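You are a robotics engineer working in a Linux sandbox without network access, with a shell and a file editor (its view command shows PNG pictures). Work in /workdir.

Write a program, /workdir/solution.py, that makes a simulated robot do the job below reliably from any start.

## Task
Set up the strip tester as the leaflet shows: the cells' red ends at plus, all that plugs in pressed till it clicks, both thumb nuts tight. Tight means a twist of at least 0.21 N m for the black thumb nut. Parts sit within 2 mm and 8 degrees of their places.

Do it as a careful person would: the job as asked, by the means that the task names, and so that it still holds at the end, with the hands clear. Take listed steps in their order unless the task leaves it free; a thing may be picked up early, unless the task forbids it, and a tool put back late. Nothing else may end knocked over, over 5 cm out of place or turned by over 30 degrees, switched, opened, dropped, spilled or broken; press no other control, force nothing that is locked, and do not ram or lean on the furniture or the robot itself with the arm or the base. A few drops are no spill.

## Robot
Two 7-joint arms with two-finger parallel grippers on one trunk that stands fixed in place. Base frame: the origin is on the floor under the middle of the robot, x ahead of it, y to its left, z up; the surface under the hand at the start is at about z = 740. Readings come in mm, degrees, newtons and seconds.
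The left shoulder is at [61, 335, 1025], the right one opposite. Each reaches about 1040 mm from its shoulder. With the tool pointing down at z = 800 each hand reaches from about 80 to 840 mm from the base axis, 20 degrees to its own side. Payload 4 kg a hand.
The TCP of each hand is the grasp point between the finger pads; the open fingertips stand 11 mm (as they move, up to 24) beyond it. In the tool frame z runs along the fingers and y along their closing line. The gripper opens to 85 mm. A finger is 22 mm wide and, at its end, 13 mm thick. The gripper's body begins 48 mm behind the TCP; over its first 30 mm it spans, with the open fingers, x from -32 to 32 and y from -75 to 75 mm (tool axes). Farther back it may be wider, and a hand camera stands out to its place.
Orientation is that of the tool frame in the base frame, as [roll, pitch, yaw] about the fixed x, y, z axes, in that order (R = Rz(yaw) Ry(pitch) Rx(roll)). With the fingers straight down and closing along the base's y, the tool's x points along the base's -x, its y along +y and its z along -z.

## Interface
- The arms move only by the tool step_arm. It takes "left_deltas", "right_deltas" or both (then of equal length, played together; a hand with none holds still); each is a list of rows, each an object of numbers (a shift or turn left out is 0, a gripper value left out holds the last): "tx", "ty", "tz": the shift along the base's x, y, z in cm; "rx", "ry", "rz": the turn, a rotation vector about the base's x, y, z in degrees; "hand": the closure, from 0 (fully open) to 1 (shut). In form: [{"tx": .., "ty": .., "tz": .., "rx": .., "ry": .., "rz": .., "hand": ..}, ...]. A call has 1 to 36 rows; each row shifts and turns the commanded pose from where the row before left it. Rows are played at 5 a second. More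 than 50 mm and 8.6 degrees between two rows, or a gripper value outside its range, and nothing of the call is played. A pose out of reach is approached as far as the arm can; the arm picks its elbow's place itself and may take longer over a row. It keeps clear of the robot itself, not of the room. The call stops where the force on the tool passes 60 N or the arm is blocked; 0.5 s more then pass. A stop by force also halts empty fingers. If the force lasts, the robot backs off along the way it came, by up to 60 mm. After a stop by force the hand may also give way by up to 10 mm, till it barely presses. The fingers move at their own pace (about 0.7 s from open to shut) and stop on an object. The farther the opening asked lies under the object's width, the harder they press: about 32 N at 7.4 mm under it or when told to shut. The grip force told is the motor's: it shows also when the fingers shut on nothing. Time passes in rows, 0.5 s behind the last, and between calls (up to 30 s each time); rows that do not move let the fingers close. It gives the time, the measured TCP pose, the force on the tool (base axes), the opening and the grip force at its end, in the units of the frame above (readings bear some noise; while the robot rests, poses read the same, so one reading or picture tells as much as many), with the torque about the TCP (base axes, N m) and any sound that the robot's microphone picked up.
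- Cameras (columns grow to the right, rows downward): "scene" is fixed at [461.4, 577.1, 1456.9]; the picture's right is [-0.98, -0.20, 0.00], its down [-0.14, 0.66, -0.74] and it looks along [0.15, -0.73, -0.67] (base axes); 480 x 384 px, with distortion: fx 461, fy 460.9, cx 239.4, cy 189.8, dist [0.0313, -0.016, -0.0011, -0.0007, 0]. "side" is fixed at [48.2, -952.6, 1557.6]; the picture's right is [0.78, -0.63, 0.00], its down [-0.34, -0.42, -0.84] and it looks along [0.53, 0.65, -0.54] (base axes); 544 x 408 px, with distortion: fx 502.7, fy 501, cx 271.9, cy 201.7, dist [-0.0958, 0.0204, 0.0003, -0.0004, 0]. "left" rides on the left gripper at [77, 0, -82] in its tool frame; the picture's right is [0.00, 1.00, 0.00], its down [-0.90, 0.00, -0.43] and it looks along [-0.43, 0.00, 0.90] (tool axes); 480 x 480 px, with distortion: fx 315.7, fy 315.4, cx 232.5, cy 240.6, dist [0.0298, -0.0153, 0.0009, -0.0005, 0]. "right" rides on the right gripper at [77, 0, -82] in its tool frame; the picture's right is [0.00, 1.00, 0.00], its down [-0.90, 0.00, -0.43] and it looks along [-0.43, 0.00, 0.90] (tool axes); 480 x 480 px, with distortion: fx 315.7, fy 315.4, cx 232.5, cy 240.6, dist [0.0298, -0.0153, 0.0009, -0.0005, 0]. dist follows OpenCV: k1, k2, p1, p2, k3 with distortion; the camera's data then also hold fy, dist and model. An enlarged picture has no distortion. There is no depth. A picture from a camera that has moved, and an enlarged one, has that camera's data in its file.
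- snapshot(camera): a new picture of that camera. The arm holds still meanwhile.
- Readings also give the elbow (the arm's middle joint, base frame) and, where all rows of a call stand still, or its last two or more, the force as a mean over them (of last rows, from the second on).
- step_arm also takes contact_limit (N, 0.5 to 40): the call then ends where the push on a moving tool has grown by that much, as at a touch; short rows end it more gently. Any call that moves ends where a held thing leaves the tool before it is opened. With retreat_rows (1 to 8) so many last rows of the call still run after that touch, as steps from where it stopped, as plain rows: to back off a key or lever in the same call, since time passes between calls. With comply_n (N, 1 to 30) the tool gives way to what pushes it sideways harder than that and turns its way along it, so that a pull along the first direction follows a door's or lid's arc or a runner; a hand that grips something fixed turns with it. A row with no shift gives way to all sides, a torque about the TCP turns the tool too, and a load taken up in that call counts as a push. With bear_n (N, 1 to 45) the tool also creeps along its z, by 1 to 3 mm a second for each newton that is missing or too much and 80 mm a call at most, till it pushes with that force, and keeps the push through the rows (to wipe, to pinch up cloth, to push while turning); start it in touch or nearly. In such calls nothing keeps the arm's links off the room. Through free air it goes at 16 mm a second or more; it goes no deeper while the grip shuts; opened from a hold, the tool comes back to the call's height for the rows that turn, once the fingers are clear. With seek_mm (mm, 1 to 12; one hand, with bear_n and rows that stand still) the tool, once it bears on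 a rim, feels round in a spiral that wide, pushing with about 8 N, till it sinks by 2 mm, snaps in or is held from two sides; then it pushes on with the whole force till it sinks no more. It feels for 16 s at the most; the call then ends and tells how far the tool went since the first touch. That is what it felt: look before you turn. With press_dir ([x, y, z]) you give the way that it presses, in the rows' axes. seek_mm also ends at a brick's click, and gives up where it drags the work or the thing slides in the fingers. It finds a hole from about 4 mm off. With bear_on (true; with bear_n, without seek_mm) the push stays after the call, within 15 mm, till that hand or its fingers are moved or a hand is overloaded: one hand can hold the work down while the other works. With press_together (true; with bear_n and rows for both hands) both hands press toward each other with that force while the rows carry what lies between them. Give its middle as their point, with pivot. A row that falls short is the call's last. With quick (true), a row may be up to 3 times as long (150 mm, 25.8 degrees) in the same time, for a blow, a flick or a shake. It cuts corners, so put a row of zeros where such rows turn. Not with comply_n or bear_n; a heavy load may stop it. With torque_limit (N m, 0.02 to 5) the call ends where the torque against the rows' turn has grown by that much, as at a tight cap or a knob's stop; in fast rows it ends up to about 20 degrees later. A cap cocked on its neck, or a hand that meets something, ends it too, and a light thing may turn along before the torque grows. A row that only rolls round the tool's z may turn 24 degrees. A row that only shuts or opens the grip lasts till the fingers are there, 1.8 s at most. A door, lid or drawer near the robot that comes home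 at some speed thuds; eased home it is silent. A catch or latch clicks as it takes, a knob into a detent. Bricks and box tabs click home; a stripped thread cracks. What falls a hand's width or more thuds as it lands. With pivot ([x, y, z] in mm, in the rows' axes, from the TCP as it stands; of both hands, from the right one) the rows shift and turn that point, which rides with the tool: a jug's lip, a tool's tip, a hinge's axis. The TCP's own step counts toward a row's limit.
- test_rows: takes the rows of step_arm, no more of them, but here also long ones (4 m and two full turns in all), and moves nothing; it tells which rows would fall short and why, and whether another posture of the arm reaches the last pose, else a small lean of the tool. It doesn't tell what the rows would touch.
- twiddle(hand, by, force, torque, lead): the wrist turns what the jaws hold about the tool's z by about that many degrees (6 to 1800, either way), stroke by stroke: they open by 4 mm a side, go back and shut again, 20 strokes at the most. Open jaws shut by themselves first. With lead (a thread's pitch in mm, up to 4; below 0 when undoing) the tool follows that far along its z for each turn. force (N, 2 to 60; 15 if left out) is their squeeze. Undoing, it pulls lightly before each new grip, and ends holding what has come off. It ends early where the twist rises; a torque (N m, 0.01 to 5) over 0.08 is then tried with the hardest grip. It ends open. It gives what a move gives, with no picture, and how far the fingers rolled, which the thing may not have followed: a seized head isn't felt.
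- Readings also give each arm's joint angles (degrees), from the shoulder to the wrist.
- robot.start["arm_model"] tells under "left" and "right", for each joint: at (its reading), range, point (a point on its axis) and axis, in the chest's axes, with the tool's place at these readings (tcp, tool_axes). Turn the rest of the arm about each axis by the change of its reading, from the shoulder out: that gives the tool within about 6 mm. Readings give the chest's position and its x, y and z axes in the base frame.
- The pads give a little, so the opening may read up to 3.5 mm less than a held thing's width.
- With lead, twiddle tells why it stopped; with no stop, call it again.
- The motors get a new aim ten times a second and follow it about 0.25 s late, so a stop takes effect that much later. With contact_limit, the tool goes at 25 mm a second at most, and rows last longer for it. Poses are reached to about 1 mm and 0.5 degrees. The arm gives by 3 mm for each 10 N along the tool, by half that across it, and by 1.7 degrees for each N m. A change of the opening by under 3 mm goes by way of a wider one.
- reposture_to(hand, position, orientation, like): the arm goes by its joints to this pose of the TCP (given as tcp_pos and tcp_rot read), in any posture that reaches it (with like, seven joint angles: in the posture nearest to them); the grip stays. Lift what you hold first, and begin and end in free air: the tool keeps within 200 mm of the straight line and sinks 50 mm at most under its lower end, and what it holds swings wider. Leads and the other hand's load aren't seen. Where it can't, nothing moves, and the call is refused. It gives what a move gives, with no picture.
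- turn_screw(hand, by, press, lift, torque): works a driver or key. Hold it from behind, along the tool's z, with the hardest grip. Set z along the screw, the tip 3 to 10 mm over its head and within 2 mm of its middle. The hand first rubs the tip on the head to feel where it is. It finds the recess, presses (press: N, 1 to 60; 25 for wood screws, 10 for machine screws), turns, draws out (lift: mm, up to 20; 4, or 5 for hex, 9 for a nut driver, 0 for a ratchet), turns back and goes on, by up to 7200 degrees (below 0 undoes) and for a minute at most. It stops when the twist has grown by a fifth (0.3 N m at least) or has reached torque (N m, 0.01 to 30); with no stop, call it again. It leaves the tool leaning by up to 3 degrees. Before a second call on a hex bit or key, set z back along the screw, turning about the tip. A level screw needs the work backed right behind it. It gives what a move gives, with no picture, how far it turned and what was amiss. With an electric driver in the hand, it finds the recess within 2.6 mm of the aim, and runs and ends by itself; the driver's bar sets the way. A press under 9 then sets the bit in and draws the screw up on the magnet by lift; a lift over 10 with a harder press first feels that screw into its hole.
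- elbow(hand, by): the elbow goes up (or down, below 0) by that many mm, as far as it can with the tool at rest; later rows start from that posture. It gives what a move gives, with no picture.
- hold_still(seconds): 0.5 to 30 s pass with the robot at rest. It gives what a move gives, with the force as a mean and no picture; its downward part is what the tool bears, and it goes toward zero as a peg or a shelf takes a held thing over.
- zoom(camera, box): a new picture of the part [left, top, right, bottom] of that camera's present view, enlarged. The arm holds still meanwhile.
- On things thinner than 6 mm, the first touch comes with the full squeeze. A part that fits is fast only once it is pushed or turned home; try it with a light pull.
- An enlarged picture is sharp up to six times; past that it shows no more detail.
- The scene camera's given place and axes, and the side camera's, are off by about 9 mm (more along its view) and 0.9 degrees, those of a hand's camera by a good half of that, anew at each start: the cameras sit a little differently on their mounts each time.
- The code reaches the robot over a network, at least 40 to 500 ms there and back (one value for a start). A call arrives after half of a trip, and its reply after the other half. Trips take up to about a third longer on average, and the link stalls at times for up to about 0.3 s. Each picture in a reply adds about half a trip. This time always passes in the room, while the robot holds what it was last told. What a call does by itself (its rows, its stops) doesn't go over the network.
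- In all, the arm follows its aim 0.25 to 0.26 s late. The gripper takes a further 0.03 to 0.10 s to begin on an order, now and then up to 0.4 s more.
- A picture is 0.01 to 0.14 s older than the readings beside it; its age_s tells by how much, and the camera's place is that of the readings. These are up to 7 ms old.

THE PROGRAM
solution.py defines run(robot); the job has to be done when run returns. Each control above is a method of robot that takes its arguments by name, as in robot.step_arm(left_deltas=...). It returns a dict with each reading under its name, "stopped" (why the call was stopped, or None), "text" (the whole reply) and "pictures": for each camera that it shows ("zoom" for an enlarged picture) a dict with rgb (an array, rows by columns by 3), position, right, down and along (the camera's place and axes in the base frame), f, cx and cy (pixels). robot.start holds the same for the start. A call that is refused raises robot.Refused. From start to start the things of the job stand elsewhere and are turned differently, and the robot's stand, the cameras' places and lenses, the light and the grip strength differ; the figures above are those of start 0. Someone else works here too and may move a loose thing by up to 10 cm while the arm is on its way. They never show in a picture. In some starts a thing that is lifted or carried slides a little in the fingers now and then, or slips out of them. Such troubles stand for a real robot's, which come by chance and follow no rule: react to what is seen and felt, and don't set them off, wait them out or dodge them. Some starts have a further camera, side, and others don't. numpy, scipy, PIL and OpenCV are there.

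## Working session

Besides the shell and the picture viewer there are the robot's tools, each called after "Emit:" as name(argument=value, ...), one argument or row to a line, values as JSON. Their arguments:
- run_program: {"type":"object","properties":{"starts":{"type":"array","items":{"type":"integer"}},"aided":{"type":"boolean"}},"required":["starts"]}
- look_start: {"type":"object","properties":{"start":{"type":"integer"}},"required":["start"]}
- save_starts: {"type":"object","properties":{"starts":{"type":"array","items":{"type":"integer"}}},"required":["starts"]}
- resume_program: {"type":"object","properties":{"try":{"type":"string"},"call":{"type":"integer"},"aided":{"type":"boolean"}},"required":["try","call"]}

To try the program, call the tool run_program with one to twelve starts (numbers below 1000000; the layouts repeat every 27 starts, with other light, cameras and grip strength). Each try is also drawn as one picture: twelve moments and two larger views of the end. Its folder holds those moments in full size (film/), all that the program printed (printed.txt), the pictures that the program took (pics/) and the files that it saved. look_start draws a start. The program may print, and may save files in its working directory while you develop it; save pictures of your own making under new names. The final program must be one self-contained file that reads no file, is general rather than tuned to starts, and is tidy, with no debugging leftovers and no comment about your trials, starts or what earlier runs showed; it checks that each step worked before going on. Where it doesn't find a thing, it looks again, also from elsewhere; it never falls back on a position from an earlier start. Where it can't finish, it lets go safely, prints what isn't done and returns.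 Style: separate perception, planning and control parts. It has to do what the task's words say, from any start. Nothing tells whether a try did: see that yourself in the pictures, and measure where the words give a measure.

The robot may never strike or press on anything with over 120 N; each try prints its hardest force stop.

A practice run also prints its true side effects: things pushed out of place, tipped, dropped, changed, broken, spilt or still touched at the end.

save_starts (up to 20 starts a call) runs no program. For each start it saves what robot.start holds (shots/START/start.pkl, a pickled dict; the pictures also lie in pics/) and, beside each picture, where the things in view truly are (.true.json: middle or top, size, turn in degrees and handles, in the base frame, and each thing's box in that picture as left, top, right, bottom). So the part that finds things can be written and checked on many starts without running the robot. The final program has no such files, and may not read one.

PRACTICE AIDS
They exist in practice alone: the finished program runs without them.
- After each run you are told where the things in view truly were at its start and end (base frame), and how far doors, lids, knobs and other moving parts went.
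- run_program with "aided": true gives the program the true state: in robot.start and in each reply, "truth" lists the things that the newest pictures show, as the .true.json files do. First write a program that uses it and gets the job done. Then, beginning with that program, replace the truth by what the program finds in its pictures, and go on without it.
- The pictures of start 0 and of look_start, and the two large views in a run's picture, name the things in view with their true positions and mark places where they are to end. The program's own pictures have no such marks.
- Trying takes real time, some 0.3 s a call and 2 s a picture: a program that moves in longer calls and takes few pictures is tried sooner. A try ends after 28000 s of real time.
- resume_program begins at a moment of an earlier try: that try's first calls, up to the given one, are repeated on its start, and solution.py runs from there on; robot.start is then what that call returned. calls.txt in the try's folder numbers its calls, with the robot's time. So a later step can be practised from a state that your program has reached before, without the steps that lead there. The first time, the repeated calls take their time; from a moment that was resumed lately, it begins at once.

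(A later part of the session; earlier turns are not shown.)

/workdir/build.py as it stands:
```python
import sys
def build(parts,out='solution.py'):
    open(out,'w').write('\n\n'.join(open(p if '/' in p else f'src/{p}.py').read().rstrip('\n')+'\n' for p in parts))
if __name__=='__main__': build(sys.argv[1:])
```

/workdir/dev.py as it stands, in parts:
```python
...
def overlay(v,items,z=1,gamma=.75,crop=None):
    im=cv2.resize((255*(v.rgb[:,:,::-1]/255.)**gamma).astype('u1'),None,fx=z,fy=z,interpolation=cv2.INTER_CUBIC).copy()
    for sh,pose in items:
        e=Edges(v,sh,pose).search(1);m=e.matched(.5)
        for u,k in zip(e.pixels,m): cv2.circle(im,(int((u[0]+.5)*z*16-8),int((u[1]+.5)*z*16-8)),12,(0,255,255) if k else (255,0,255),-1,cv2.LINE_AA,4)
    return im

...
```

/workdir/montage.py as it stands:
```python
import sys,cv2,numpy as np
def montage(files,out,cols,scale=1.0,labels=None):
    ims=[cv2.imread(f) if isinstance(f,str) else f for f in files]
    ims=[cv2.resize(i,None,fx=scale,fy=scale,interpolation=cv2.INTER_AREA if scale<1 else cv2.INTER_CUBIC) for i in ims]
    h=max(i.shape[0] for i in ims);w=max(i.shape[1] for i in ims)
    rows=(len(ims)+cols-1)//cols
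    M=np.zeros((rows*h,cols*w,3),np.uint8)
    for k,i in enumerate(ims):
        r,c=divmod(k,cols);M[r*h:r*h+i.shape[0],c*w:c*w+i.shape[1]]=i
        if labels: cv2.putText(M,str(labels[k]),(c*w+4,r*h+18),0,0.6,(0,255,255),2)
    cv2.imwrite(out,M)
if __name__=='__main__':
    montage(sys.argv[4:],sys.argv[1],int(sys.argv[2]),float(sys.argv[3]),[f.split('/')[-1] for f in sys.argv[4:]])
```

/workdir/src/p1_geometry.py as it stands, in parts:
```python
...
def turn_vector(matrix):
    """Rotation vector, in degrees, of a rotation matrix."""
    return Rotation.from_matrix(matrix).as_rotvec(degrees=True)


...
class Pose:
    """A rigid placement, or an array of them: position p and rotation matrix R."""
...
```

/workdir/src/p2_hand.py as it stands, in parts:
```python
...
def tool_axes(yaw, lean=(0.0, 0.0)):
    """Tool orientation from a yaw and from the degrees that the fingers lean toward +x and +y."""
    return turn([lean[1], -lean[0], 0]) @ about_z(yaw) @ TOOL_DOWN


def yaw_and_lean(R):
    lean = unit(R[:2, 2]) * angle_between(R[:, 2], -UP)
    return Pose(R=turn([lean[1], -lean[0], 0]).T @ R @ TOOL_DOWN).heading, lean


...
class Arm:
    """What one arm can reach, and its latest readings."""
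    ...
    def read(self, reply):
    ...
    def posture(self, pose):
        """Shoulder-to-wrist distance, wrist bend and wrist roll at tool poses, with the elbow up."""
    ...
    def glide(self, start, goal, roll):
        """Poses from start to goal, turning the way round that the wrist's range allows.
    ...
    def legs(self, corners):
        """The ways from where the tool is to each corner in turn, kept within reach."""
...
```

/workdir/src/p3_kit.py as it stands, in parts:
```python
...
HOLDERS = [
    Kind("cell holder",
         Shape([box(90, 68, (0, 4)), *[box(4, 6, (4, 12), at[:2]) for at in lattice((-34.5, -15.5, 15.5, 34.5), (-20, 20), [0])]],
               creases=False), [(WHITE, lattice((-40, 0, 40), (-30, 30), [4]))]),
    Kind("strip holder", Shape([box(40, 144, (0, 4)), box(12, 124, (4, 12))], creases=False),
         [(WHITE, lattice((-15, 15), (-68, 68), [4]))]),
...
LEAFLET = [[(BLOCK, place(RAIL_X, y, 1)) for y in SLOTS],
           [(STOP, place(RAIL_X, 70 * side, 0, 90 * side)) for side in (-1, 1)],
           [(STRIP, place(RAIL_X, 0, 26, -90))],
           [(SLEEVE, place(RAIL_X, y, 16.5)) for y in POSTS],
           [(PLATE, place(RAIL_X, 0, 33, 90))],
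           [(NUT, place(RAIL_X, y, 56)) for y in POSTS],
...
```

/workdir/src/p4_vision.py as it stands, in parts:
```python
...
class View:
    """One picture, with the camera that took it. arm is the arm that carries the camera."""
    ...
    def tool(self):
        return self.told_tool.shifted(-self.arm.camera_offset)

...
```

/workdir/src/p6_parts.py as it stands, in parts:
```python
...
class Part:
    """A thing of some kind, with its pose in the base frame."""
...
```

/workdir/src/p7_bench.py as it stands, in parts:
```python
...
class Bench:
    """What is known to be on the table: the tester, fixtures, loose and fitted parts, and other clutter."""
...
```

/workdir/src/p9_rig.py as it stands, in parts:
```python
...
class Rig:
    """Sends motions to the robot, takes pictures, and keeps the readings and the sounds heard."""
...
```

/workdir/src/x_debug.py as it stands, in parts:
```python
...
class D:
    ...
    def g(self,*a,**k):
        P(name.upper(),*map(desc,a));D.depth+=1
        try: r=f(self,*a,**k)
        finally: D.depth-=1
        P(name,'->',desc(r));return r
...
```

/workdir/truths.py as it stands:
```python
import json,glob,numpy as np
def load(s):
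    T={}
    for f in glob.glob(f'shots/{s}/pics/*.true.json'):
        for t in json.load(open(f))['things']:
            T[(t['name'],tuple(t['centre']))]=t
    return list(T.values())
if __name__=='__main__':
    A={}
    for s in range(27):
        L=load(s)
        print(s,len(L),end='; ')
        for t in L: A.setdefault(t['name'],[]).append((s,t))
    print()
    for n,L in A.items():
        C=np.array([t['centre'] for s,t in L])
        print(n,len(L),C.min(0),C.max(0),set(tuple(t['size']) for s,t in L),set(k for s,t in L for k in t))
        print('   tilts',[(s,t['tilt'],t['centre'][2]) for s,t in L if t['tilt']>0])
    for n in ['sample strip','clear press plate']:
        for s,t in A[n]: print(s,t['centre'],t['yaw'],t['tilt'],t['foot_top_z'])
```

View /workdir/runs/015_start4/film.png

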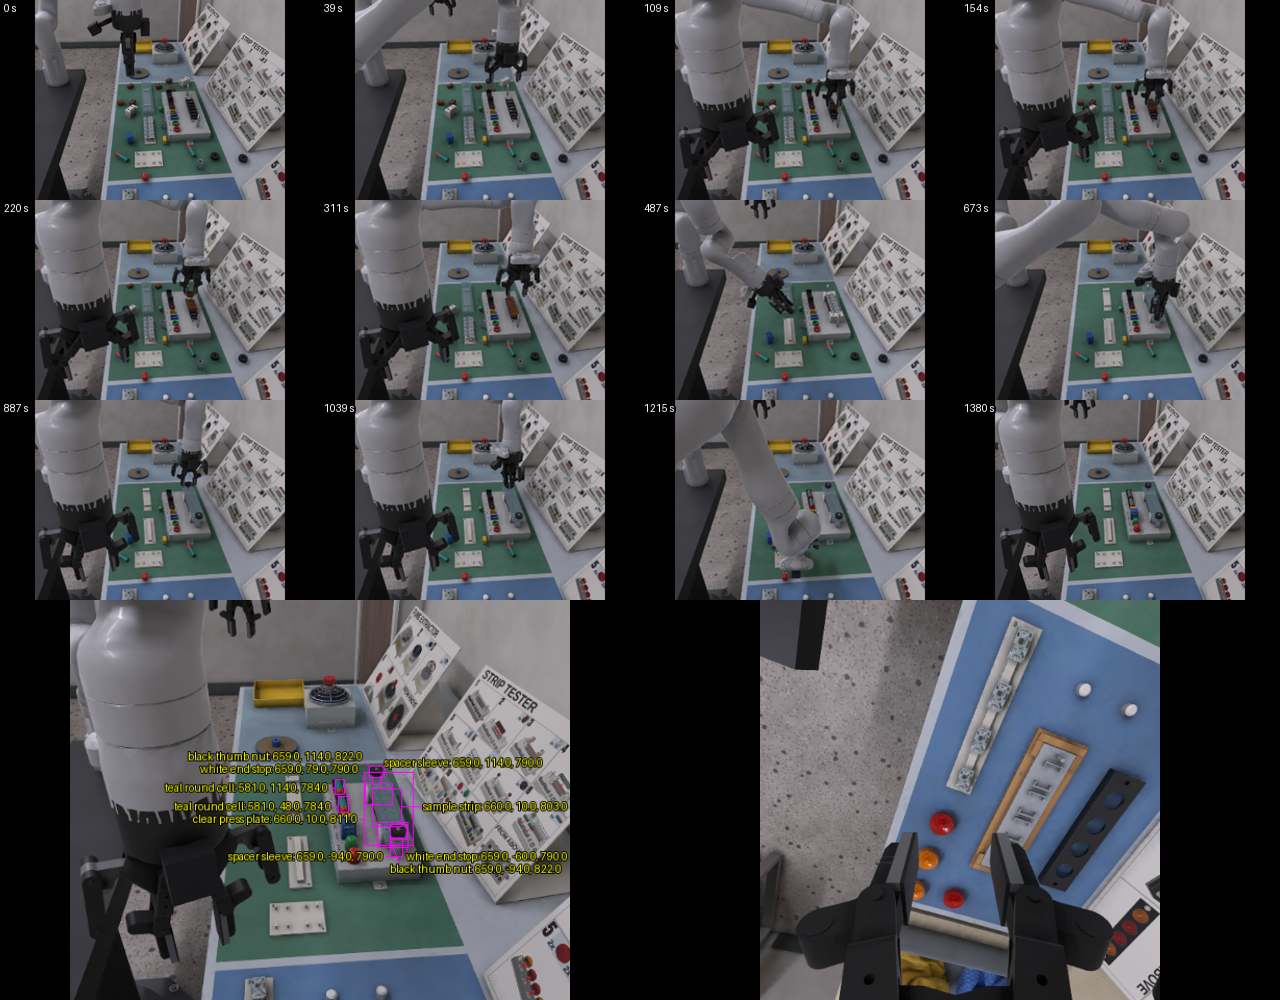

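```bash
cd /workdir; ls -la runs/015_start4 | head; wc runs/015_start4/log.txt; sed -n 24,75p runs/015_start4/log.txt | cut -c1-210
```

```text
total 7108
drwxr-xr-x  4 agent agent    4096 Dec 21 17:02 .
drwxr-xr-x 31 agent agent    4096 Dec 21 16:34 ..
-rw-r--r--  1 agent agent   13385 Jan  1  1970 calls.txt
drwxr-xr-x  2 agent agent    4096 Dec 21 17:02 film
-rw-r--r--  1 agent agent 1368566 Jan  1  1970 film.png
-rw-r--r--  1 agent agent 5651048 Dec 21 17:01 log.pkl
-rw-r--r--  1 agent agent  104629 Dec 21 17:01 log.txt
drwxr-xr-x  2 agent agent    4096 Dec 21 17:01 pics
-rw-r--r--  1 agent agent      42 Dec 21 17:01 printed.txt
   845  20833 104629 runs/015_start4/log.txt
  54.7  find v0+12 3.7s <cell holder [ 474.8 -205.1  746.0] t0 h0 s0.63> <plate holder [485.3 185.2 744.9] t4 h0 s0.43>
  54.7 survey -> None
  54.7 plan 4.1s
  54.7 TAKE <move 1.4 L <probe block [602.8 196.8 752.5] t0 h145 s0.76> pick [602.8 196.8 777.3] y55 l[0 0] w30 to [659.1  -0.5 775.0] fit>
  87.7  . travel L 11 [603.6 196.8 863.8] y55 l[0 0] e [0.8 0.0 1.5][-0.1 -0.1  0.1] F [0.3 0.8 0.4] T [-3  0  2] w48.5/0 j116/111 sw4 
  87.7  ~ sight probe block v18 s1.00 c1.00 [-0.3  0.3 -0.0][ 0.0 -0.0 -0.3]
  89.7  . travel L 3 [602.9 197.3 803.5] y55 l[0 0] e [0.4 0.2 1.2][-0.1 -0.2  0.1] F [-0.1  0.7 -0.1] T [0 5 1] w48.5/0 j117/111 sw4 
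  91.5  . slide L 5 [602.1 197.7 778.2] y55 l[0 0] e [-0.4  0.6 -1.1][-0.1 -0.2  0.1] F [ 0.2  0.4 -0.1] T [ 0 -2  2] w48.5/0 j117/111 sw5 contact_limit=5 
  92.5  . slide L 1 [602.4 196.4 777.3] y55 l[0 1] e [-0.1 -0.7  0.0][0.5 0.4 0.1] F [ 0.0 -0.4  0.4] T [ 2  1 -2] w48.5/0 j117/110 sw5 contact_limit=6 
  93.5  . slide L 1 [603.0 197.6 778.0] y55 l[0 0] e [0.5 0.5 0.7][-0.1 -0.2  0.1] F [ 0.4 -0.2 -0.3] T [2 0 0] w48.5/0 j117/111 sw5 contact_limit=6 
  94.4  . slide L 1 [601.8 196.7 776.6] y55 l[0 0] e [-0.7 -0.4 -0.7][-0.1 -0.2  0.1] F [ 0.0 -0.5 -0.1] T [2 2 2] w48.5/0 j117/111 sw5 contact_limit=6 
  95.4  . slide L 1 [603.1 197.6 777.7] y55 l[0 0] e [0.6 0.5 0.4][-0.1 -0.2  0.1] F [ 0.5  0.4 -0.3] T [1 0 2] w48.5/0 j117/111 sw5 contact_limit=6 
  96.8  . grip L 1 [602.7 197.6 777.6] y55 l[0 0] e [-0.0  0.3  0.1][-0.0  0.5  0.0] F [0.7 0.2 0.4] T [-1 -4  0] w29.8/33 j117/111 sw5 
  98.3  . slide L 4 [603.2 197.8 806.8] y55 l[0 0] e [0.5 0.4 1.3][0.1 0.2 0.0] F [ 0.4 -0.2 -0.2] T [ 2 -2 -5] w29.8/33 j117/111 sw4 
  98.3 take -> <probe block [ 0.4 -0.2 25.1] t180 h90 s1.00>
  98.3 FIT L <probe block [ 0.4 -0.2 25.1] t180 h90 s1.00> [659.1  -0.5 775.0]
 102.3  . travel L 13 [658.9   0.5 827.2] y90 l[0 0] e [-0.2  0.5 -0.4][ 0.2 -0.0 -0.3] F [ 0.5 -0.5 -1.7] T [-4 -2  1] w29.8/33 j67/61 sw13 
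 102.3  ~ seen_in_hand probe block v19 s0.93 c0.95 [0.3 0.2 0.2][ 0.2 -0.4  0.0]
 102.3  ~ seen_in_hand probe block v19 s0.94 c0.95 [0.3 0.4 0.1][ 0.3 -0.2  0.0]
 102.3  INSERT L probe block [659.5   0.4 812.7]
 103.7   . slide L 1 [659.0   0.3 823.7] y90 l[ 0 -1] e [-0.5 -0.1 -0.0][-0.1 -0.1  0.1] F [-0.7 -0.1  0.0] T [ 0  4 -1] w29.8/33 j67/61 sw14 contact_limit=5 
 104.7   . slide L 1 [660.1   0.4 822.4] y90 l[-1  0] e [ 0.6 -0.0 -0.3][-0.0 -0.1 -0.3] F [ 0.7  0.0 -0.6] T [-2  1 -3] w29.8/33 j68/61 sw13 contact_limit=6 
 105.6   . slide L 1 [659.2  -0.2 823.4] y90 l[ 0 -1] e [-0.3 -0.6  0.7][-0.1 -0.2  0.1] F [ 0.1  0.3 -0.6] T [ 2 -5  1] w29.8/33 j67/61 sw12 contact_limit=6 
 106.6   . slide L 1 [658.9   1.3 821.4] y90 l[-1 -1] e [-0.6  0.9 -1.3][-0.0  0.5  0.2] F [-0.7 -0.2  0.1] T [ 0  1 -1] w29.8/32 j67/61 sw12 contact_limit=6 
 107.5   . slide L 1 [659.9  -0.2 823.0] y90 l[-1  0] e [ 0.4 -0.6  0.3][-0.0 -0.1 -0.4] F [-0.4 -0.4 -0.5] T [ 2 -3  2] w29.8/33 j68/62 sw13 contact_limit=6 
 109.4   . slide L 6 [660.1  -0.1 817.7] y90 l[-1  0] e [ 0.6 -0.5  8.0][-0.0 -0.1 -0.4] F [-0.4  0.8  0.3] T [-1  3  1] w29.8/33 j68/62 sw12 contact_limit=4 STOP:stopped in row 5 (left hand): TOUCH
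 112.9   . seek L 3 [658.9   0.4 812.6] y90 l[0 0] e [-1.2  0.5 -5.1][ 0.3 -0.7  0.1] F [ 1.0 -0.7  0.2] T [-4  0 -2] w29.8/33 j68/61 sw13 bear_n=10 seek_mm=4 STOP:stopped in row 3 (left hand): it sank and bear
 114.6   . slide L 5 [658.9   0.4 812.5] y90 l[0 0] e [0.0 0.0 5.9][0.0 0.0 0.0] F [-2.7  1.8  7.5] T [ 4 14 -3] w29.8/32 j68/61 sw13 contact_limit=13 
 115.7   . unload L 1 [658.9   0.4 812.5] y90 l[0 0] e [-0.1  0.1  0.5][0.0 0.0 0.0] F [-2.6  1.6  7.0] T [-1  8  0] w29.8/33 j68/61 sw13 
 116.7   . unload L 1 [658.9   0.4 812.5] y90 l[0 0] e [ 0.1 -0.1 -0.6][0.0 0.0 0.0] F [-2.4  0.7  4.5] T [ 0  7 -3] w29.8/33 j68/61 sw13 
 117.8   . unload L 1 [658.9   0.4 812.5] y90 l[0 0] e [ 0.2 -0.1 -0.9][-0.0 -0.1  0.0] F [ 1.6 -0.3  2.5] T [-2  9 -1] w29.8/33 j68/61 sw12 
 117.8  insert -> True
 117.8  LET_GO L <probe block [ 0.7  0.1 25.2] t179 h90 s0.94>
 119.1   . grip L 1 [658.2   0.9 810.8] y90 l[0 0] e [-0.6  0.5 -2.2][-0.0 -0.1  0.0] F [0.2 0.0 0.1] T [ 4 -2 -1] w48.1/0 j68/61 sw12 
 120.3   . slide L 2 [658.8   1.4 826.7] y90 l[0 0] e [-0.0  1.0 -0.8][-0.0  0.0 -0.0] F [ 0.3  0.2 -0.7] T [ 2 -1 -2] w48.1/0 j67/61 sw11 
 120.3  let_go -> <probe block [658.9  -0.4 787.3] t1 h180 s1.00>
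 122.6  . travel L 5 [660.0   1.3 898.2] y90 l[-1  0] e [-0.1  0.3  0.5][0.1 0.0 0.0] F [ 0.7  0.5 -0.1] T [-2 -4 -1] w48.1/0 j66/61 sw12 
 122.6  ~ sight probe block v20 s1.00 c1.00 [-0.8  0.4 -0.5][ 0.7  0.5 -0.1]
 122.6 fit -> True
 122.6 plan 2.8s
 122.6 TAKE <move 1.2 L <probe block [599.6 284.1 752.5] t0 h39 s0.80> pick [597.1 287.2 774.1] y129 l[0 0] w30 to [659.1  20.5 775.0] fit>
 129.2  . travel L 9 [596.0 287.2 858.4] y129 l[0 0] e [-1.1  0.0 -0.7][-0.1  0.1  0.2] F [0.3 0.4 0.1] T [5 1 0] w48.1/0 j61/46 sw16 
 129.2  ~ sight probe block v21 s1.00 c1.00 [-0.4 -0.3 -0.0][-0.0 -0.0  0.3]
 131.6  . travel L 4 [595.8 287.0 798.0] y129 l[0 0] e [-0.9  0.2 -1.1][-0.1  0.1 -0.2] F [ 0.0  0.5 -0.6] T [ 0 -2  1] w48.1/0 j62/46 sw15 
 133.3  . slide L 5 [596.7 286.7 776.6] y129 l[0 0] e [-0.0 -0.1  0.5][-0.1  0.1 -0.2] F [ 0.4 -0.4  0.6] T [1 5 2] w48.1/0 j64/46 sw16 contact_limit=5 
 134.3  . slide L 1 [597.0 286.6 774.1] y129 l[0 0] e [ 0.3 -0.2 -0.0][-0.1  0.1 -0.2] F [-0.4 -0.3 -1.4] T [ 3  0 -1] w48.1/0 j64/46 sw16 contact_limit=6 
 135.7  . grip L 1 [597.1 286.6 774.4] y130 l[0 0] e [ 0.3 -0.1  0.3][-0.0  0.0  0.4] F [-0.2 -0.4 -0.3] T [-1  1  1] w29.9/33 j63/45 sw16 
 137.3  . slide L 4 [597.3 286.8 802.2] y130 l[0 0] e [ 0.4  0.1 -0.0][-0.0  0.0  0.2] F [-0.2 -0.2  0.2] T [ 0  2 -3] w29.9/33 j62/45 sw16 
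 137.3 take -> <probe block [ 3.6  0.1 21.9] t180 h-90 s1.00>
 137.3 FIT L <probe block [ 3.6  0.1 21.9] t180 h-90 s1.00> [659.1  20.5 775.0]
 141.5  . travel L 15 [658.4  24.0 836.7] y90 l[0 0] e [-0.7 -0.1 -0.5][ 0.1 -0.1  0.0] F [ 0.4  0.1 -0.3] T [-5  0 -1] w29.9/33 j68/62 sw10 
 141.5  ~ seen_in_hand probe block v22 s0.94 c0.93 [0.0 0.3 0.2][ 0.2 -1.0  0.0]
```

```bash
cd /workdir; cat > rl.py <<'EOF'
exec(open('dev.py').read())
import sys
from truths import load
ST0=pickle.load(open('shots/0/start.pkl','rb'))
BY={k.name:k for k in [*[k for s in LEAFLET for k,_ in s],*HOLDERS]}
class Run:
    def __init__(s,d):
        d=d if os.path.exists(d) else sorted(glob.glob(f'runs/*_start{d}'))[-1];s.d=d
        L=s.L=pickle.load(open(d+'/log.pkl','rb'));s.arms={n:Arm(n,ST0) for n in('left','right')};s.fits=L['fits']
        for n,(c,o,w) in L['arms'].items(): a=s.arms[n];a.camera=Pose(*c);a.camera_offset=o;a.white=w
        B=L['bench']
        if B:
            b=s.b=Bench(Pose(*B['T']));b.clutter=cv2.imdecode(B['clutter'],-1).astype('f4');b.extent=B['extent']
            for k in('fixtures','loose','fitted'): setattr(b,k,[Part(BY[n],Pose(p,R)) for n,p,R in B[k]])
    def view(s,n):
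        l=s.L['views'][n];R=l['told'][1]
        v=View(dict(rgb=cv2.imdecode(l['jpg'],1),position=l['told'][0],right=R[:,0],down=R[:,1],along=R[:,2],f=l['f'],cx=l['c'][0],cy=l['c'][1]),s.arms[l['arm']])
        v.opening=l['w'];v.reading=Pose(*l['reading']);v.n=n;v.t=l['t'];return v
    def show(s,fits,out='v/a.png',cols=5,scale=.6):
        o=[];lab=[]
        for f in fits:
            v=s.view(f['v'][0]);o.append(overlay(v,[(BY[f['kind']].shape,Pose(*f['b']))]));lab.append(f"v{v.n} {f['by'][:7]} {f['s']:.2f}")
        montage(o,out,cols,scale,lab)
EOF
cat > t1.py <<'EOF'
exec(open('rl.py').read())
r=Run('4')
for n in range(18,40):
    v=r.view(n);print(n,v.tool.p-v.reading.p,turn_vector(v.tool.R@v.reading.R.T))
EOF
export OMP_NUM_THREADS=1 OPENBLAS_NUM_THREADS=1; python3 t1.py; grep -v '^ *[0-9.]* *\. ' runs/015_start4/log.txt | grep -E 'TAKE|plan|TIGHTEN|SEARCH|PRESS|SET_DOWN' | cut -c1-60 | awk '{printf "%s %s %s %s %s| ", $1,$2,$3,$4,$7}'
```

```text
18 [0.01 0.57 0.44] [ 0.01 -0.08  0.08]
19 [-0.19 -0.04  0.22] [ 0.06 -0.04  0.05]
20 [-0.19  0.1  -0.62] [ 0.1   0.04 -0.02]
21 [-0.14  0.34  0.14] [ 0.02  0.05 -0.09]
22 [-0.08  0.26  0.41] [-0.   -0.01 -0.03]
23 [-0.45  0.27 -0.17] [ 0.11  0.04 -0.03]
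24 [-0.39  0.63 -0.12] [ 0.08  0.13 -0.07]
25 [0.04 0.09 0.05] [ 0.01 -0.03  0.06]
26 [-0.23  0.26 -0.26] [ 0.05  0.06 -0.02]
27 [-0.33  0.14 -0.01] [ 0.11  0.03 -0.01]
28 [-0.1   0.45  0.17] [0.07 0.03 0.01]
29 [-0.17  0.61 -0.35] [ 0.06  0.05 -0.03]
30 [ 0.24  0.42 -0.05] [ 0.06  0.09 -0.09]
31 [-0.18  0.33 -0.43] [0.07 0.05 0.  ]
32 [-0.03  0.19  0.1 ] [ 0.05  0.05 -0.  ]
33 [ 0.02 -0.1  -0.15] [ 0.16  0.08 -0.03]
34 [-0.24  0.06 -0.17] [ 0.01 -0.01  0.  ]
35 [0.33 0.21 0.04] [ 0.07 -0.03 -0.03]
36 [-0.27 -0.44  0.4 ] [ 0.02  0.07 -0.1 ]
37 [-0.07  0.31 -0.15] [ 0.01 -0.01 -0.01]
38 [-0.29  0.33 -0.35] [ 0.03  0.02 -0.03]
39 [0.15 0.22 0.03] [ 0.    0.02 -0.09]
54.7 plan 4.1s  | 54.7 TAKE <move 1.4 block| 122.6 plan 2.8s  | 122.6 TAKE <move 1.2 block| 159.4 plan 2.8s  | 159.4 TAKE <move 1.2 block| 198.4 plan 2.7s  | 198.4 TAKE <move 1.2 block| 233.8 plan 1.5s  | 233.8 TAKE <move 1.5 block| 272.2 plan 1.4s  | 272.2 TAKE <move 2.5 block| 310.8 plan 2.7s  | 310.8 TAKE <move 0.3 stop| 347.5 plan 0.6s  | 347.5 TAKE <move 0.4 stop| 378.5 plan 4.8s  | 378.5 TAKE <move 0.7 strip| 413.9 plan 17.5s  | 413.9 TAKE <move 3.2 sleeve| 466.4 plan 9.3s  | 466.4 TAKE <move 5.0 sleeve| 549.6 plan 2.7s  | 549.6 TAKE <move 1.0 plate| 585.0 plan 13.5s  | 585.0 TAKE <move 0.2 nut| 628.3 TIGHTEN <thumb nut 830.0]| 815.4 plan 6.3s  | 815.4 TAKE <move 0.7 nut| 854.8 TIGHTEN <thumb nut 830.0]| 1068.9 plan 7.2s  | 1068.9 TAKE <move 2.0 [| 1126.8 plan 3.9s  | 1126.8 TAKE <move 1.7 [| 1169.2 plan 2.0s  | 1169.2 TAKE <move 0.6 [| 1190.2 SEARCH fuse [ 875.1]| 1202.0 plan 0.9s  | 1202.0 TAKE <move 7.6 [| 1243.5 plan 1.6s  | 1243.5 TAKE <move 0.2 [| 1291.5 plan 9.7s  | 1291.5 TAKE <move 1.1 lamp| 1335.9 plan 7.8s  | 1335.9 TAKE <move 0.6 lamp| 
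```

```bash
cd /workdir; grep -n 'sleeve' runs/015_start6/log.txt | tail -12 | cut -c1-200; tail -12 runs/015_start6/log.txt | cut -c1-230
```

```text
345: 482.2  let_go -> <spacer sleeve [ 508.3 -244.5  790.0] t1 h90 s1.00>
347: 484.5  ~ sight spacer sleeve v47 s0.99 c1.00 [-0.2 -0.8  0.4][ 0.8  0.0 -0.0]
350: 484.5 TAKE <move 3.8 L <spacer sleeve [ 263.0 -216.2  756.5] t0 h-4 s0.75> pick [ 273.0 -207.4  772.4] y41 l[-30 -26] w17 to [509.2 -35.8 790.5] fit>
355: 506.7 TAKE <move 3.4 L <spacer sleeve [ 263.0 -216.2  756.5] t0 h-4 s0.75> pick [ 251.8 -208.8  772.4] y-34 l[ 33 -22] w17 to [509.2 -35.8 790.5] fit>
359: 517.6 TAKE <move 3.4 L <spacer sleeve [ 263.0 -216.2  756.5] t0 h-4 s0.75> pick [ 251.8 -208.8  772.4] y-34 l[ 33 -22] w17 to [509.2 -35.8 790.5] fit>
363: 528.5 TAKE <move 3.4 L <spacer sleeve [ 263.0 -216.2  756.5] t0 h-4 s0.75> pick [ 251.8 -208.8  772.4] y-34 l[ 33 -22] w17 to [509.2 -35.8 790.5] fit>
367: 538.5 TAKE <move 3.4 L <spacer sleeve [ 263.0 -216.2  756.5] t0 h-4 s0.75> pick [ 251.8 -208.8  772.4] y-34 l[ 33 -22] w17 to [509.2 -35.8 790.5] fit>
371: 548.8 TAKE <move 3.4 L <spacer sleeve [ 263.0 -216.2  756.5] t0 h-4 s0.75> pick [ 251.8 -208.8  772.4] y-34 l[ 33 -22] w17 to [509.2 -35.8 790.5] fit>
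375: 559.2 TAKE <move 3.4 L <spacer sleeve [ 263.0 -216.2  756.5] t0 h-4 s0.75> pick [ 251.8 -208.8  772.4] y-34 l[ 33 -22] w17 to [509.2 -35.8 790.5] fit>
379: 569.7 TAKE <move 3.4 L <spacer sleeve [ 263.0 -216.2  756.5] t0 h-4 s0.75> pick [ 251.8 -208.8  772.4] y-34 l[ 33 -22] w17 to [509.2 -35.8 790.5] fit>
383: 579.4 TAKE <move 3.4 L <spacer sleeve [ 263.0 -216.2  756.5] t0 h-4 s0.75> pick [ 251.8 -208.8  772.4] y-34 l[ 33 -22] w17 to [509.2 -35.8 790.5] fit>
387: 590.0 TAKE <move 3.4 L <spacer sleeve [ 263.0 -216.2  756.5] t0 h-4 s0.75> pick [ 251.8 -208.8  772.4] y-34 l[ 33 -22] w17 to [509.2 -35.8 790.5] fit>
 569.7 TAKE <move 3.4 L <spacer sleeve [ 263.0 -216.2  756.5] t0 h-4 s0.75> pick [ 251.8 -208.8  772.4] y-34 l[ 33 -22] w17 to [509.2 -35.8 790.5] fit>
 579.4  . travel L 24 [266.3 -84.6 956.5] y40 l[-19 -24] e [ 46.5 102.8 113.1][-10.2  73.5  61.6] F [-1.0  0.5  0.6] T [2 4 2] w34.9/0 j53/117 sw61 
 579.4 take -> None
 579.4 plan 8.3s
 579.4 TAKE <move 3.4 L <spacer sleeve [ 263.0 -216.2  756.5] t0 h-4 s0.75> pick [ 251.8 -208.8  772.4] y-34 l[ 33 -22] w17 to [509.2 -35.8 790.5] fit>
 590.0  . travel L 23 [267.2 -85.6 957.6] y39 l[-19 -24] e [ 47.4 101.8 114.2][-10.6  73.1  61.0] F [ 0.0 -0.1 -0.1] T [-1  3 -2] w34.9/0 j55/118 sw60 
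 590.0 take -> None
 590.0 plan 8.5s
 590.0 TAKE <move 3.4 L <spacer sleeve [ 263.0 -216.2  756.5] t0 h-4 s0.75> pick [ 251.8 -208.8  772.4] y-34 l[ 33 -22] w17 to [509.2 -35.8 790.5] fit>
 600.4  . travel L 23 [268.2 -86.3 957.1] y39 l[-18 -24] e [ 48.4 101.1 113.7][-10.9  72.7  60.2] F [-0.5 -0.6  0.3] T [ 2  1 -1] w34.9/0 j55/119 sw60 
 600.4 take -> None
 604.9 . travel L 15 [ 378.9  469.3 1029.6] y70 l[0 0] e [-1.1 -0.7 -0.4][-0.1 -0.1  0.1] F [-0.2  0.5  0.1] T [-2 -1 -3] w34.9/0 j78/133 sw71 
```

```bash
cd /workdir; sed -n 346,358p runs/015_start6/log.txt | cut -c1-230; tail -3 runs/015_start6/calls.txt | cut -c1-300; python3 - <<'EOF'
import pickle,numpy as np
np.set_printoptions(suppress=True,precision=3,linewidth=170)
st=pickle.load(open('/workdir/shots/0/start.pkl','rb'))
for n in('left','right'):
    m=st['arm_model'][n]
    for k in m: print(k,np.array(m[k]).round(2).tolist())
EOF
grep -o 'sw[0-9]*' runs/015_start6/log.txt | tr -d 'sw' | awk 'NR%6==0' | tr '\n' ' '; cat t_kin.py | head -40
```

```text
 484.5  . travel R 5 [ 509.9 -294.4  877.2] y90 l[ 0 40] e [ 0.6  0.1 -0.3][0.2 0.1 0.3] F [ 0.6  0.3 -0.7] T [ 3  0 -1] w35.5/0 j-41/-44 sw3 
 484.5  ~ sight spacer sleeve v47 s0.99 c1.00 [-0.2 -0.8  0.4][ 0.8  0.0 -0.0]
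 484.5 fit -> True
 484.5 plan 8.0s
 484.5 TAKE <move 3.8 L <spacer sleeve [ 263.0 -216.2  756.5] t0 h-4 s0.75> pick [ 273.0 -207.4  772.4] y41 l[-30 -26] w17 to [509.2 -35.8 790.5] fit>
 501.1  . travel R 32 [ 378.9 -471.3 1028.7] y-70 l[0 0] e [-1.1 -1.3 -1.3][ 0.2 -0.2 -0.2] F [ 1.1  1.4 -0.3] T [ 0 -3 -2] w35.5/0 j131/133 sw4 
 506.7  . travel L 18 [315.6 -76.2 874.4] y46 l[-25 -22] e [ 13.6 105.7  31.0][ 6.3 -3.0  3.9] F [-0.2 -0.4  0.2] T [-1 -1 -1] w34.9/0 j50/121 sw75 
 506.7 take -> None
 506.7 plan 8.5s
 506.7 TAKE <move 3.4 L <spacer sleeve [ 263.0 -216.2  756.5] t0 h-4 s0.75> pick [ 251.8 -208.8  772.4] y-34 l[ 33 -22] w17 to [509.2 -35.8 790.5] fit>
 517.6  . travel L 27 [265.5 -79.4 955.5] y44 l[-23 -23] e [ 45.7 108.0 112.1][-7.3 77.3 66.7] F [-0.4  0.2 -0.3] T [0 1 3] w34.9/0 j48/114 sw67 
 517.6 take -> None
 517.6 plan 8.8s
274 590.0 s step_arm
275 600.4 s step_arm
276 604.9 s step_arm
at [6.86, 21.93, -32.37, 84.06, 11.83, 77.42, 140.1]
range [[-175.0, 175.0], [-126.0, 126.0], [-175.0, 175.0], [2.0, 145.0], [-175.0, 175.0], [-117.0, 117.0], [-175.0, 175.0]]
point [[60.0, 330.0, -128.4], [60.6, 335.3, 0.0], [139.4, 332.3, 195.2], [213.7, 317.9, 391.6], [365.9, 182.4, 347.5], [445.0, 115.9, 324.4], [445.0, 115.8, 157.0]]
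axis [[0.0, 0.0, -1.0], [0.12, 0.99, 0.0], [0.37, -0.04, 0.93], [0.59, 0.78, -0.2], [0.75, -0.63, -0.22], [0.64, 0.77, 0.0], [0.0, 0.0, -1.0]]
8 35 1 21 21 10 14 13 10 9 12 15 15 9 9 11 11 8 7 8 5 6 5 1 2 13 1 14 14 13 12 18 7 6 2 75 65 import pickle,numpy as np
from scipy.spatial.transform import Rotation as Rot
def fk(m,q):
    R=np.eye(3);t=np.zeros(3);pts=[]
    for p,a,d in zip(m['point'],m['axis'],np.radians(np.array(q)-m['at'])):
        p=np.array(p);a=np.array(a)/np.linalg.norm(a);r=Rot.from_rotvec(a*d).as_matrix()
        pts.append(R@p+t)
        t=R@(p-r@p)+t;R=R@r
    return R@m['tcp']+t,R@np.array(m['tool_axes']).T,pts
S=[pickle.load(open(f'shots/{s}/start.pkl','rb')) for s in range(0,12)]
for h in ('left','right'):
    m=S[0]['arm_model'][h]
    for d in S:
        p,R,_=fk(m,d[h+'_joint angles']);print(h,np.round(p+d['chest position']-np.array(d[h+'_tcp_pos']),1),end=' ')
    print()
    for d in S[:3]:
        p,R,pts=fk(d['arm_model'][h],[0]*7);print(np.round(p,1),np.round(R,2).tolist(),np.round(pts,1).tolist())
m=S[0]['arm_model']['right']
for q,p in [([16.5, 69.0, -46.8, 1.6, 46.4, 109.8, 162.2],[716.3,-131.4,982.3]),([2.3, 51.1, -36.4, 71.5, 30.3, 66.6, 139.7],[604.8,-132.6,862.])]:
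    print(fk(m,q)[0]+[0,0,1024.9]-p)Traceback (most recent call last):
  File "<stdin>", line 6, in <module>
numpy._core._exceptions._UFuncOutputCastingError: Cannot cast ufunc 'multiply' output from dtype('float64') to dtype('bool') with casting rule 'same_kind'
```

View /workdir/runs/015_start6/film.png

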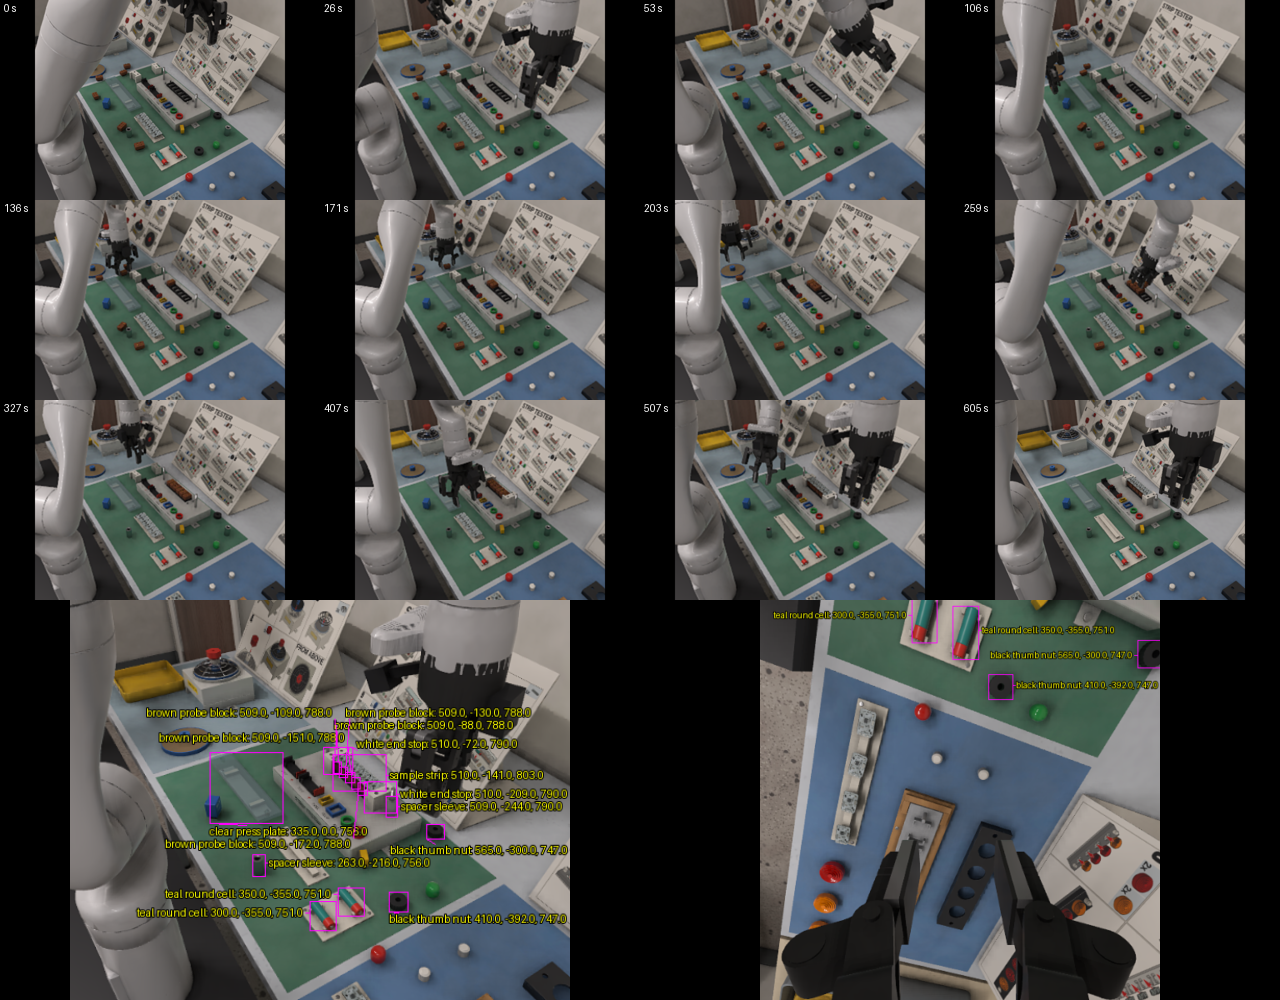

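```bash
cd /workdir; cat > src/x_t1.py <<'EOF'
import time
np.set_printoptions(suppress=True,precision=0,linewidth=200)
def run(robot):
    rig=Rig(robot);L,R=rig.arms;f=open('log.txt','w')
    rig.glide(R,R.home);rig.glide(L,L.home)
    def rows(arm,poses): return [dict(zip(("tx", "ty", "tz", "rx", "ry", "rz"), map(float, [*(b.p - a.p) / 10, *turn_vector(b.R @ a.R.T)]))) for a, b in zip([arm.aim, *poses], poses)]
    def test(arm,g):
        path=arm.legs([g])[0][1:]
        if len(path)>36: path=path[::-1][::2][::-1]
        t=time.time();r=robot.test_rows(**{arm.name+'_deltas':rows(arm,path)})
        print(arm.name,g.p,np.round(yaw_and_lean(g.R)[0]),yaw_and_lean(g.R)[1],np.round(arm.posture(g)),len(path),round(time.time()-t,1),{k:v for k,v in r.items() if k not in('pictures','text')},r['text'][:700],file=f,flush=True)
    test(L,Pose([302,-182,843],tool_axes(41,(-30,-26))))
    test(L,Pose([220,-187,843],tool_axes(-34,(33,-22))))
    for p,y in(([263,-216,860],40),([263,-216,860],120),([400,-216,860],40),([500,-250,860],40),([200,0,860],40),([200,0,860],0),([150,100,860],40),([600,0,860],-60),([900,0,860],40)):
        test(L,Pose(p,tool_axes(y)))
    r=robot.step_arm(left_deltas=rows(L,L.legs([Pose([302,-182,843],tool_axes(41,(-30,-26)))])[0][1:]));print(r['text'],r['stopped'],file=f)
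    f.close()
EOF
python3 build.py p0_head p1_geometry p2_hand p3_kit p4_vision p9_rig x_t1
```

```text
(no output)
```

Emit:
run_program(
  starts=[6],
)

```text
start 6: the program ran to its end; ended at 14 s after 14 calls; force stops 0; side effects: none; picture: runs/016_start6/film.png
truly, at the start (base frame, mm): white end stop middle [433.0, 72.0, 756.0], turned 7.0 degrees; spacer sleeve middle [536.0, -378.0, 756.0], turned -110.0 degrees; white end stop middle [542.0, 81.0, 756.0], turned 173.0 degrees; spacer sleeve middle [263.0, -216.0, 756.0], turned -22.0 degrees; sample strip middle [335.0, -215.0, 755.0], turned -90.0 degrees; clear press plate middle [335.0, 0.0, 756.0], turned -90.0 degrees; brown probe block middle [300.0, 150.0, 752.0], turned -105.0 degrees; brown probe block middle [241.0, 36.0, 752.0], turned -3.0 degrees; brown probe block middle [442.0, 175.0, 752.0], turned -99.0 degrees; brown probe block middle [256.0, -175.0, 752.0], turned -63.0 degrees; brown probe block middle [405.0, 133.0, 752.0], turned 97.0 degrees; brown probe block middle [266.0, -281.0, 752.0], turned -102.0 degrees; black thumb nut middle [565.0, -300.0, 747.0], turned -37.0 degrees; black thumb nut middle [410.0, -392.0, 747.0], turned -153.0 degrees; teal round cell middle [300.0, -355.0, 751.0], turned -90.0 degrees; teal round cell middle [350.0, -355.0, 751.0], turned -90.0 degrees
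truly, at the end (base frame, mm): white end stop middle [433.0, 72.0, 756.0], turned 7.0 degrees; spacer sleeve middle [536.0, -378.0, 756.0], turned -110.0 degrees; white end stop middle [542.0, 81.0, 756.0], turned 173.0 degrees; spacer sleeve middle [263.0, -216.0, 756.0], turned -22.0 degrees; sample strip middle [335.0, -215.0, 755.0], turned -90.0 degrees; clear press plate middle [335.0, 0.0, 756.0], turned -90.0 degrees; brown probe block middle [300.0, 150.0, 752.0], turned -105.0 degrees; brown probe block middle [241.0, 36.0, 752.0], turned -3.0 degrees; brown probe block middle [442.0, 175.0, 752.0], turned -99.0 degrees; brown probe block middle [256.0, -175.0, 752.0], turned -63.0 degrees; brown probe block middle [405.0, 133.0, 752.0], turned 97.0 degrees; brown probe block middle [266.0, -281.0, 752.0], turned -102.0 degrees; black thumb nut middle [565.0, -300.0, 747.0], turned -37.0 degrees; black thumb nut middle [410.0, -392.0, 747.0], turned -153.0 degrees; teal round cell middle [300.0, -355.0, 751.0], turned -90.0 degrees; teal round cell middle [350.0, -355.0, 751.0], turned -90.0 degrees
```

```bash
cd /workdir; cat runs/016_start6/log.txt | cut -c1-900
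```

```text
left [ 302. -182.  843.] 41.0 [-30. -26.] [553.  60. 123.] 17 0.9 {'stopped': None, 'every row is in reach': ''} every row is in reach
left [ 220. -187.  843.] -34.0 [ 33. -22.] [416.  33.  49.] 18 0.5 {'stopped': None, 'every row is in reach': ''} every row is in reach
left [ 263. -216.  860.] 40.0 [0. 0.] [604.  63.  70.] 18 0.4 {'stopped': None, 'every row is in reach': ''} every row is in reach
left [ 263. -216.  860.] 120.0 [0. 0.] [604.  63. -10.] 18 0.5 {'stopped': None, 'every row is in reach': ''} every row is in reach
left [ 400. -216.  860.] 40.0 [0. 0.] [663.  73.  82.] 17 0.4 {'stopped': None, 'every row is in reach': ''} every row is in reach
left [ 500. -250.  860.] 40.0 [0. 0.] [745. 101.  87.] 18 0.4 {'stopped': None, 'every row is in reach': ''} every row is in reach
left [200.   0. 860.] 40.0 [0. 0.] [390.  39.  72.] 13 0.5 {'stopped': None, 'every row is in reach': ''} every row is in reach
left [200.   0. 860.] 0.0 [0. 0.] [390.  39. 112.] 13 0.5 {'stopped': None, 'every row is in reach': ''} every row is in reach
left [150. 100. 860.] 40.0 [0. 0.] [290.  32.  71.] 12 0.5 {'stopped': None, 'every row is in reach': ''} every row is in reach
left [600.   0. 860.] -60.0 [0. 0.] [ 650.   70. -152.] 29 0.5 {'stopped': None, 'every row is in reach': ''} every row is in reach
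left [900.   0. 860.] 40.0 [0. 0.] [914.  99. 118.] 18 0.5 {'stopped': None, 'every row is in reach': ''} every row is in reach
t: 13.4
left_tcp_pos: [301.9, -181.9, 843.4]
left_tcp_rot: [179.8, -39.7, -139.1]
left_contact_force: [0.3, 0.8, 0.1]
left_wrist_torque: [0.04, -0.02, 0.0]
left_gripper_width: 85.3
left_grip_force: 0.0
left_joint angles: [27.7, 54.0, -30.4, 83.2, -20.2, 50.5, 105.5]
left_elbow: [365.5, 178.4, 1273.3]
right_tcp_pos: [379.7, -469.7, 1030.0]
right_tcp_rot: [-180.0, 0.1, 109.9]
right_contact_force: [0.2, -0.6, -0.7]
right_wrist_torque: [0.03, 0.01, 0.03]
right_gripper_width: 85.2
right_grip_force: 0.1
right_joint angles: [-79.1, 20.0, -73.2, 100.6, 20.1, 74.3, 111.3]
right_elbow: [76.1, -470.8, 1421.8]
left joints allow a turn about the tool's z of: [130.0, -310.0]
chest position: [-0.1, 0.0, 1024.7]
chest axes: [[1.0, 0.0, 0.0], [0.0, 1.0, 0.0], [0.0, 0.0, 1.0]] None
```

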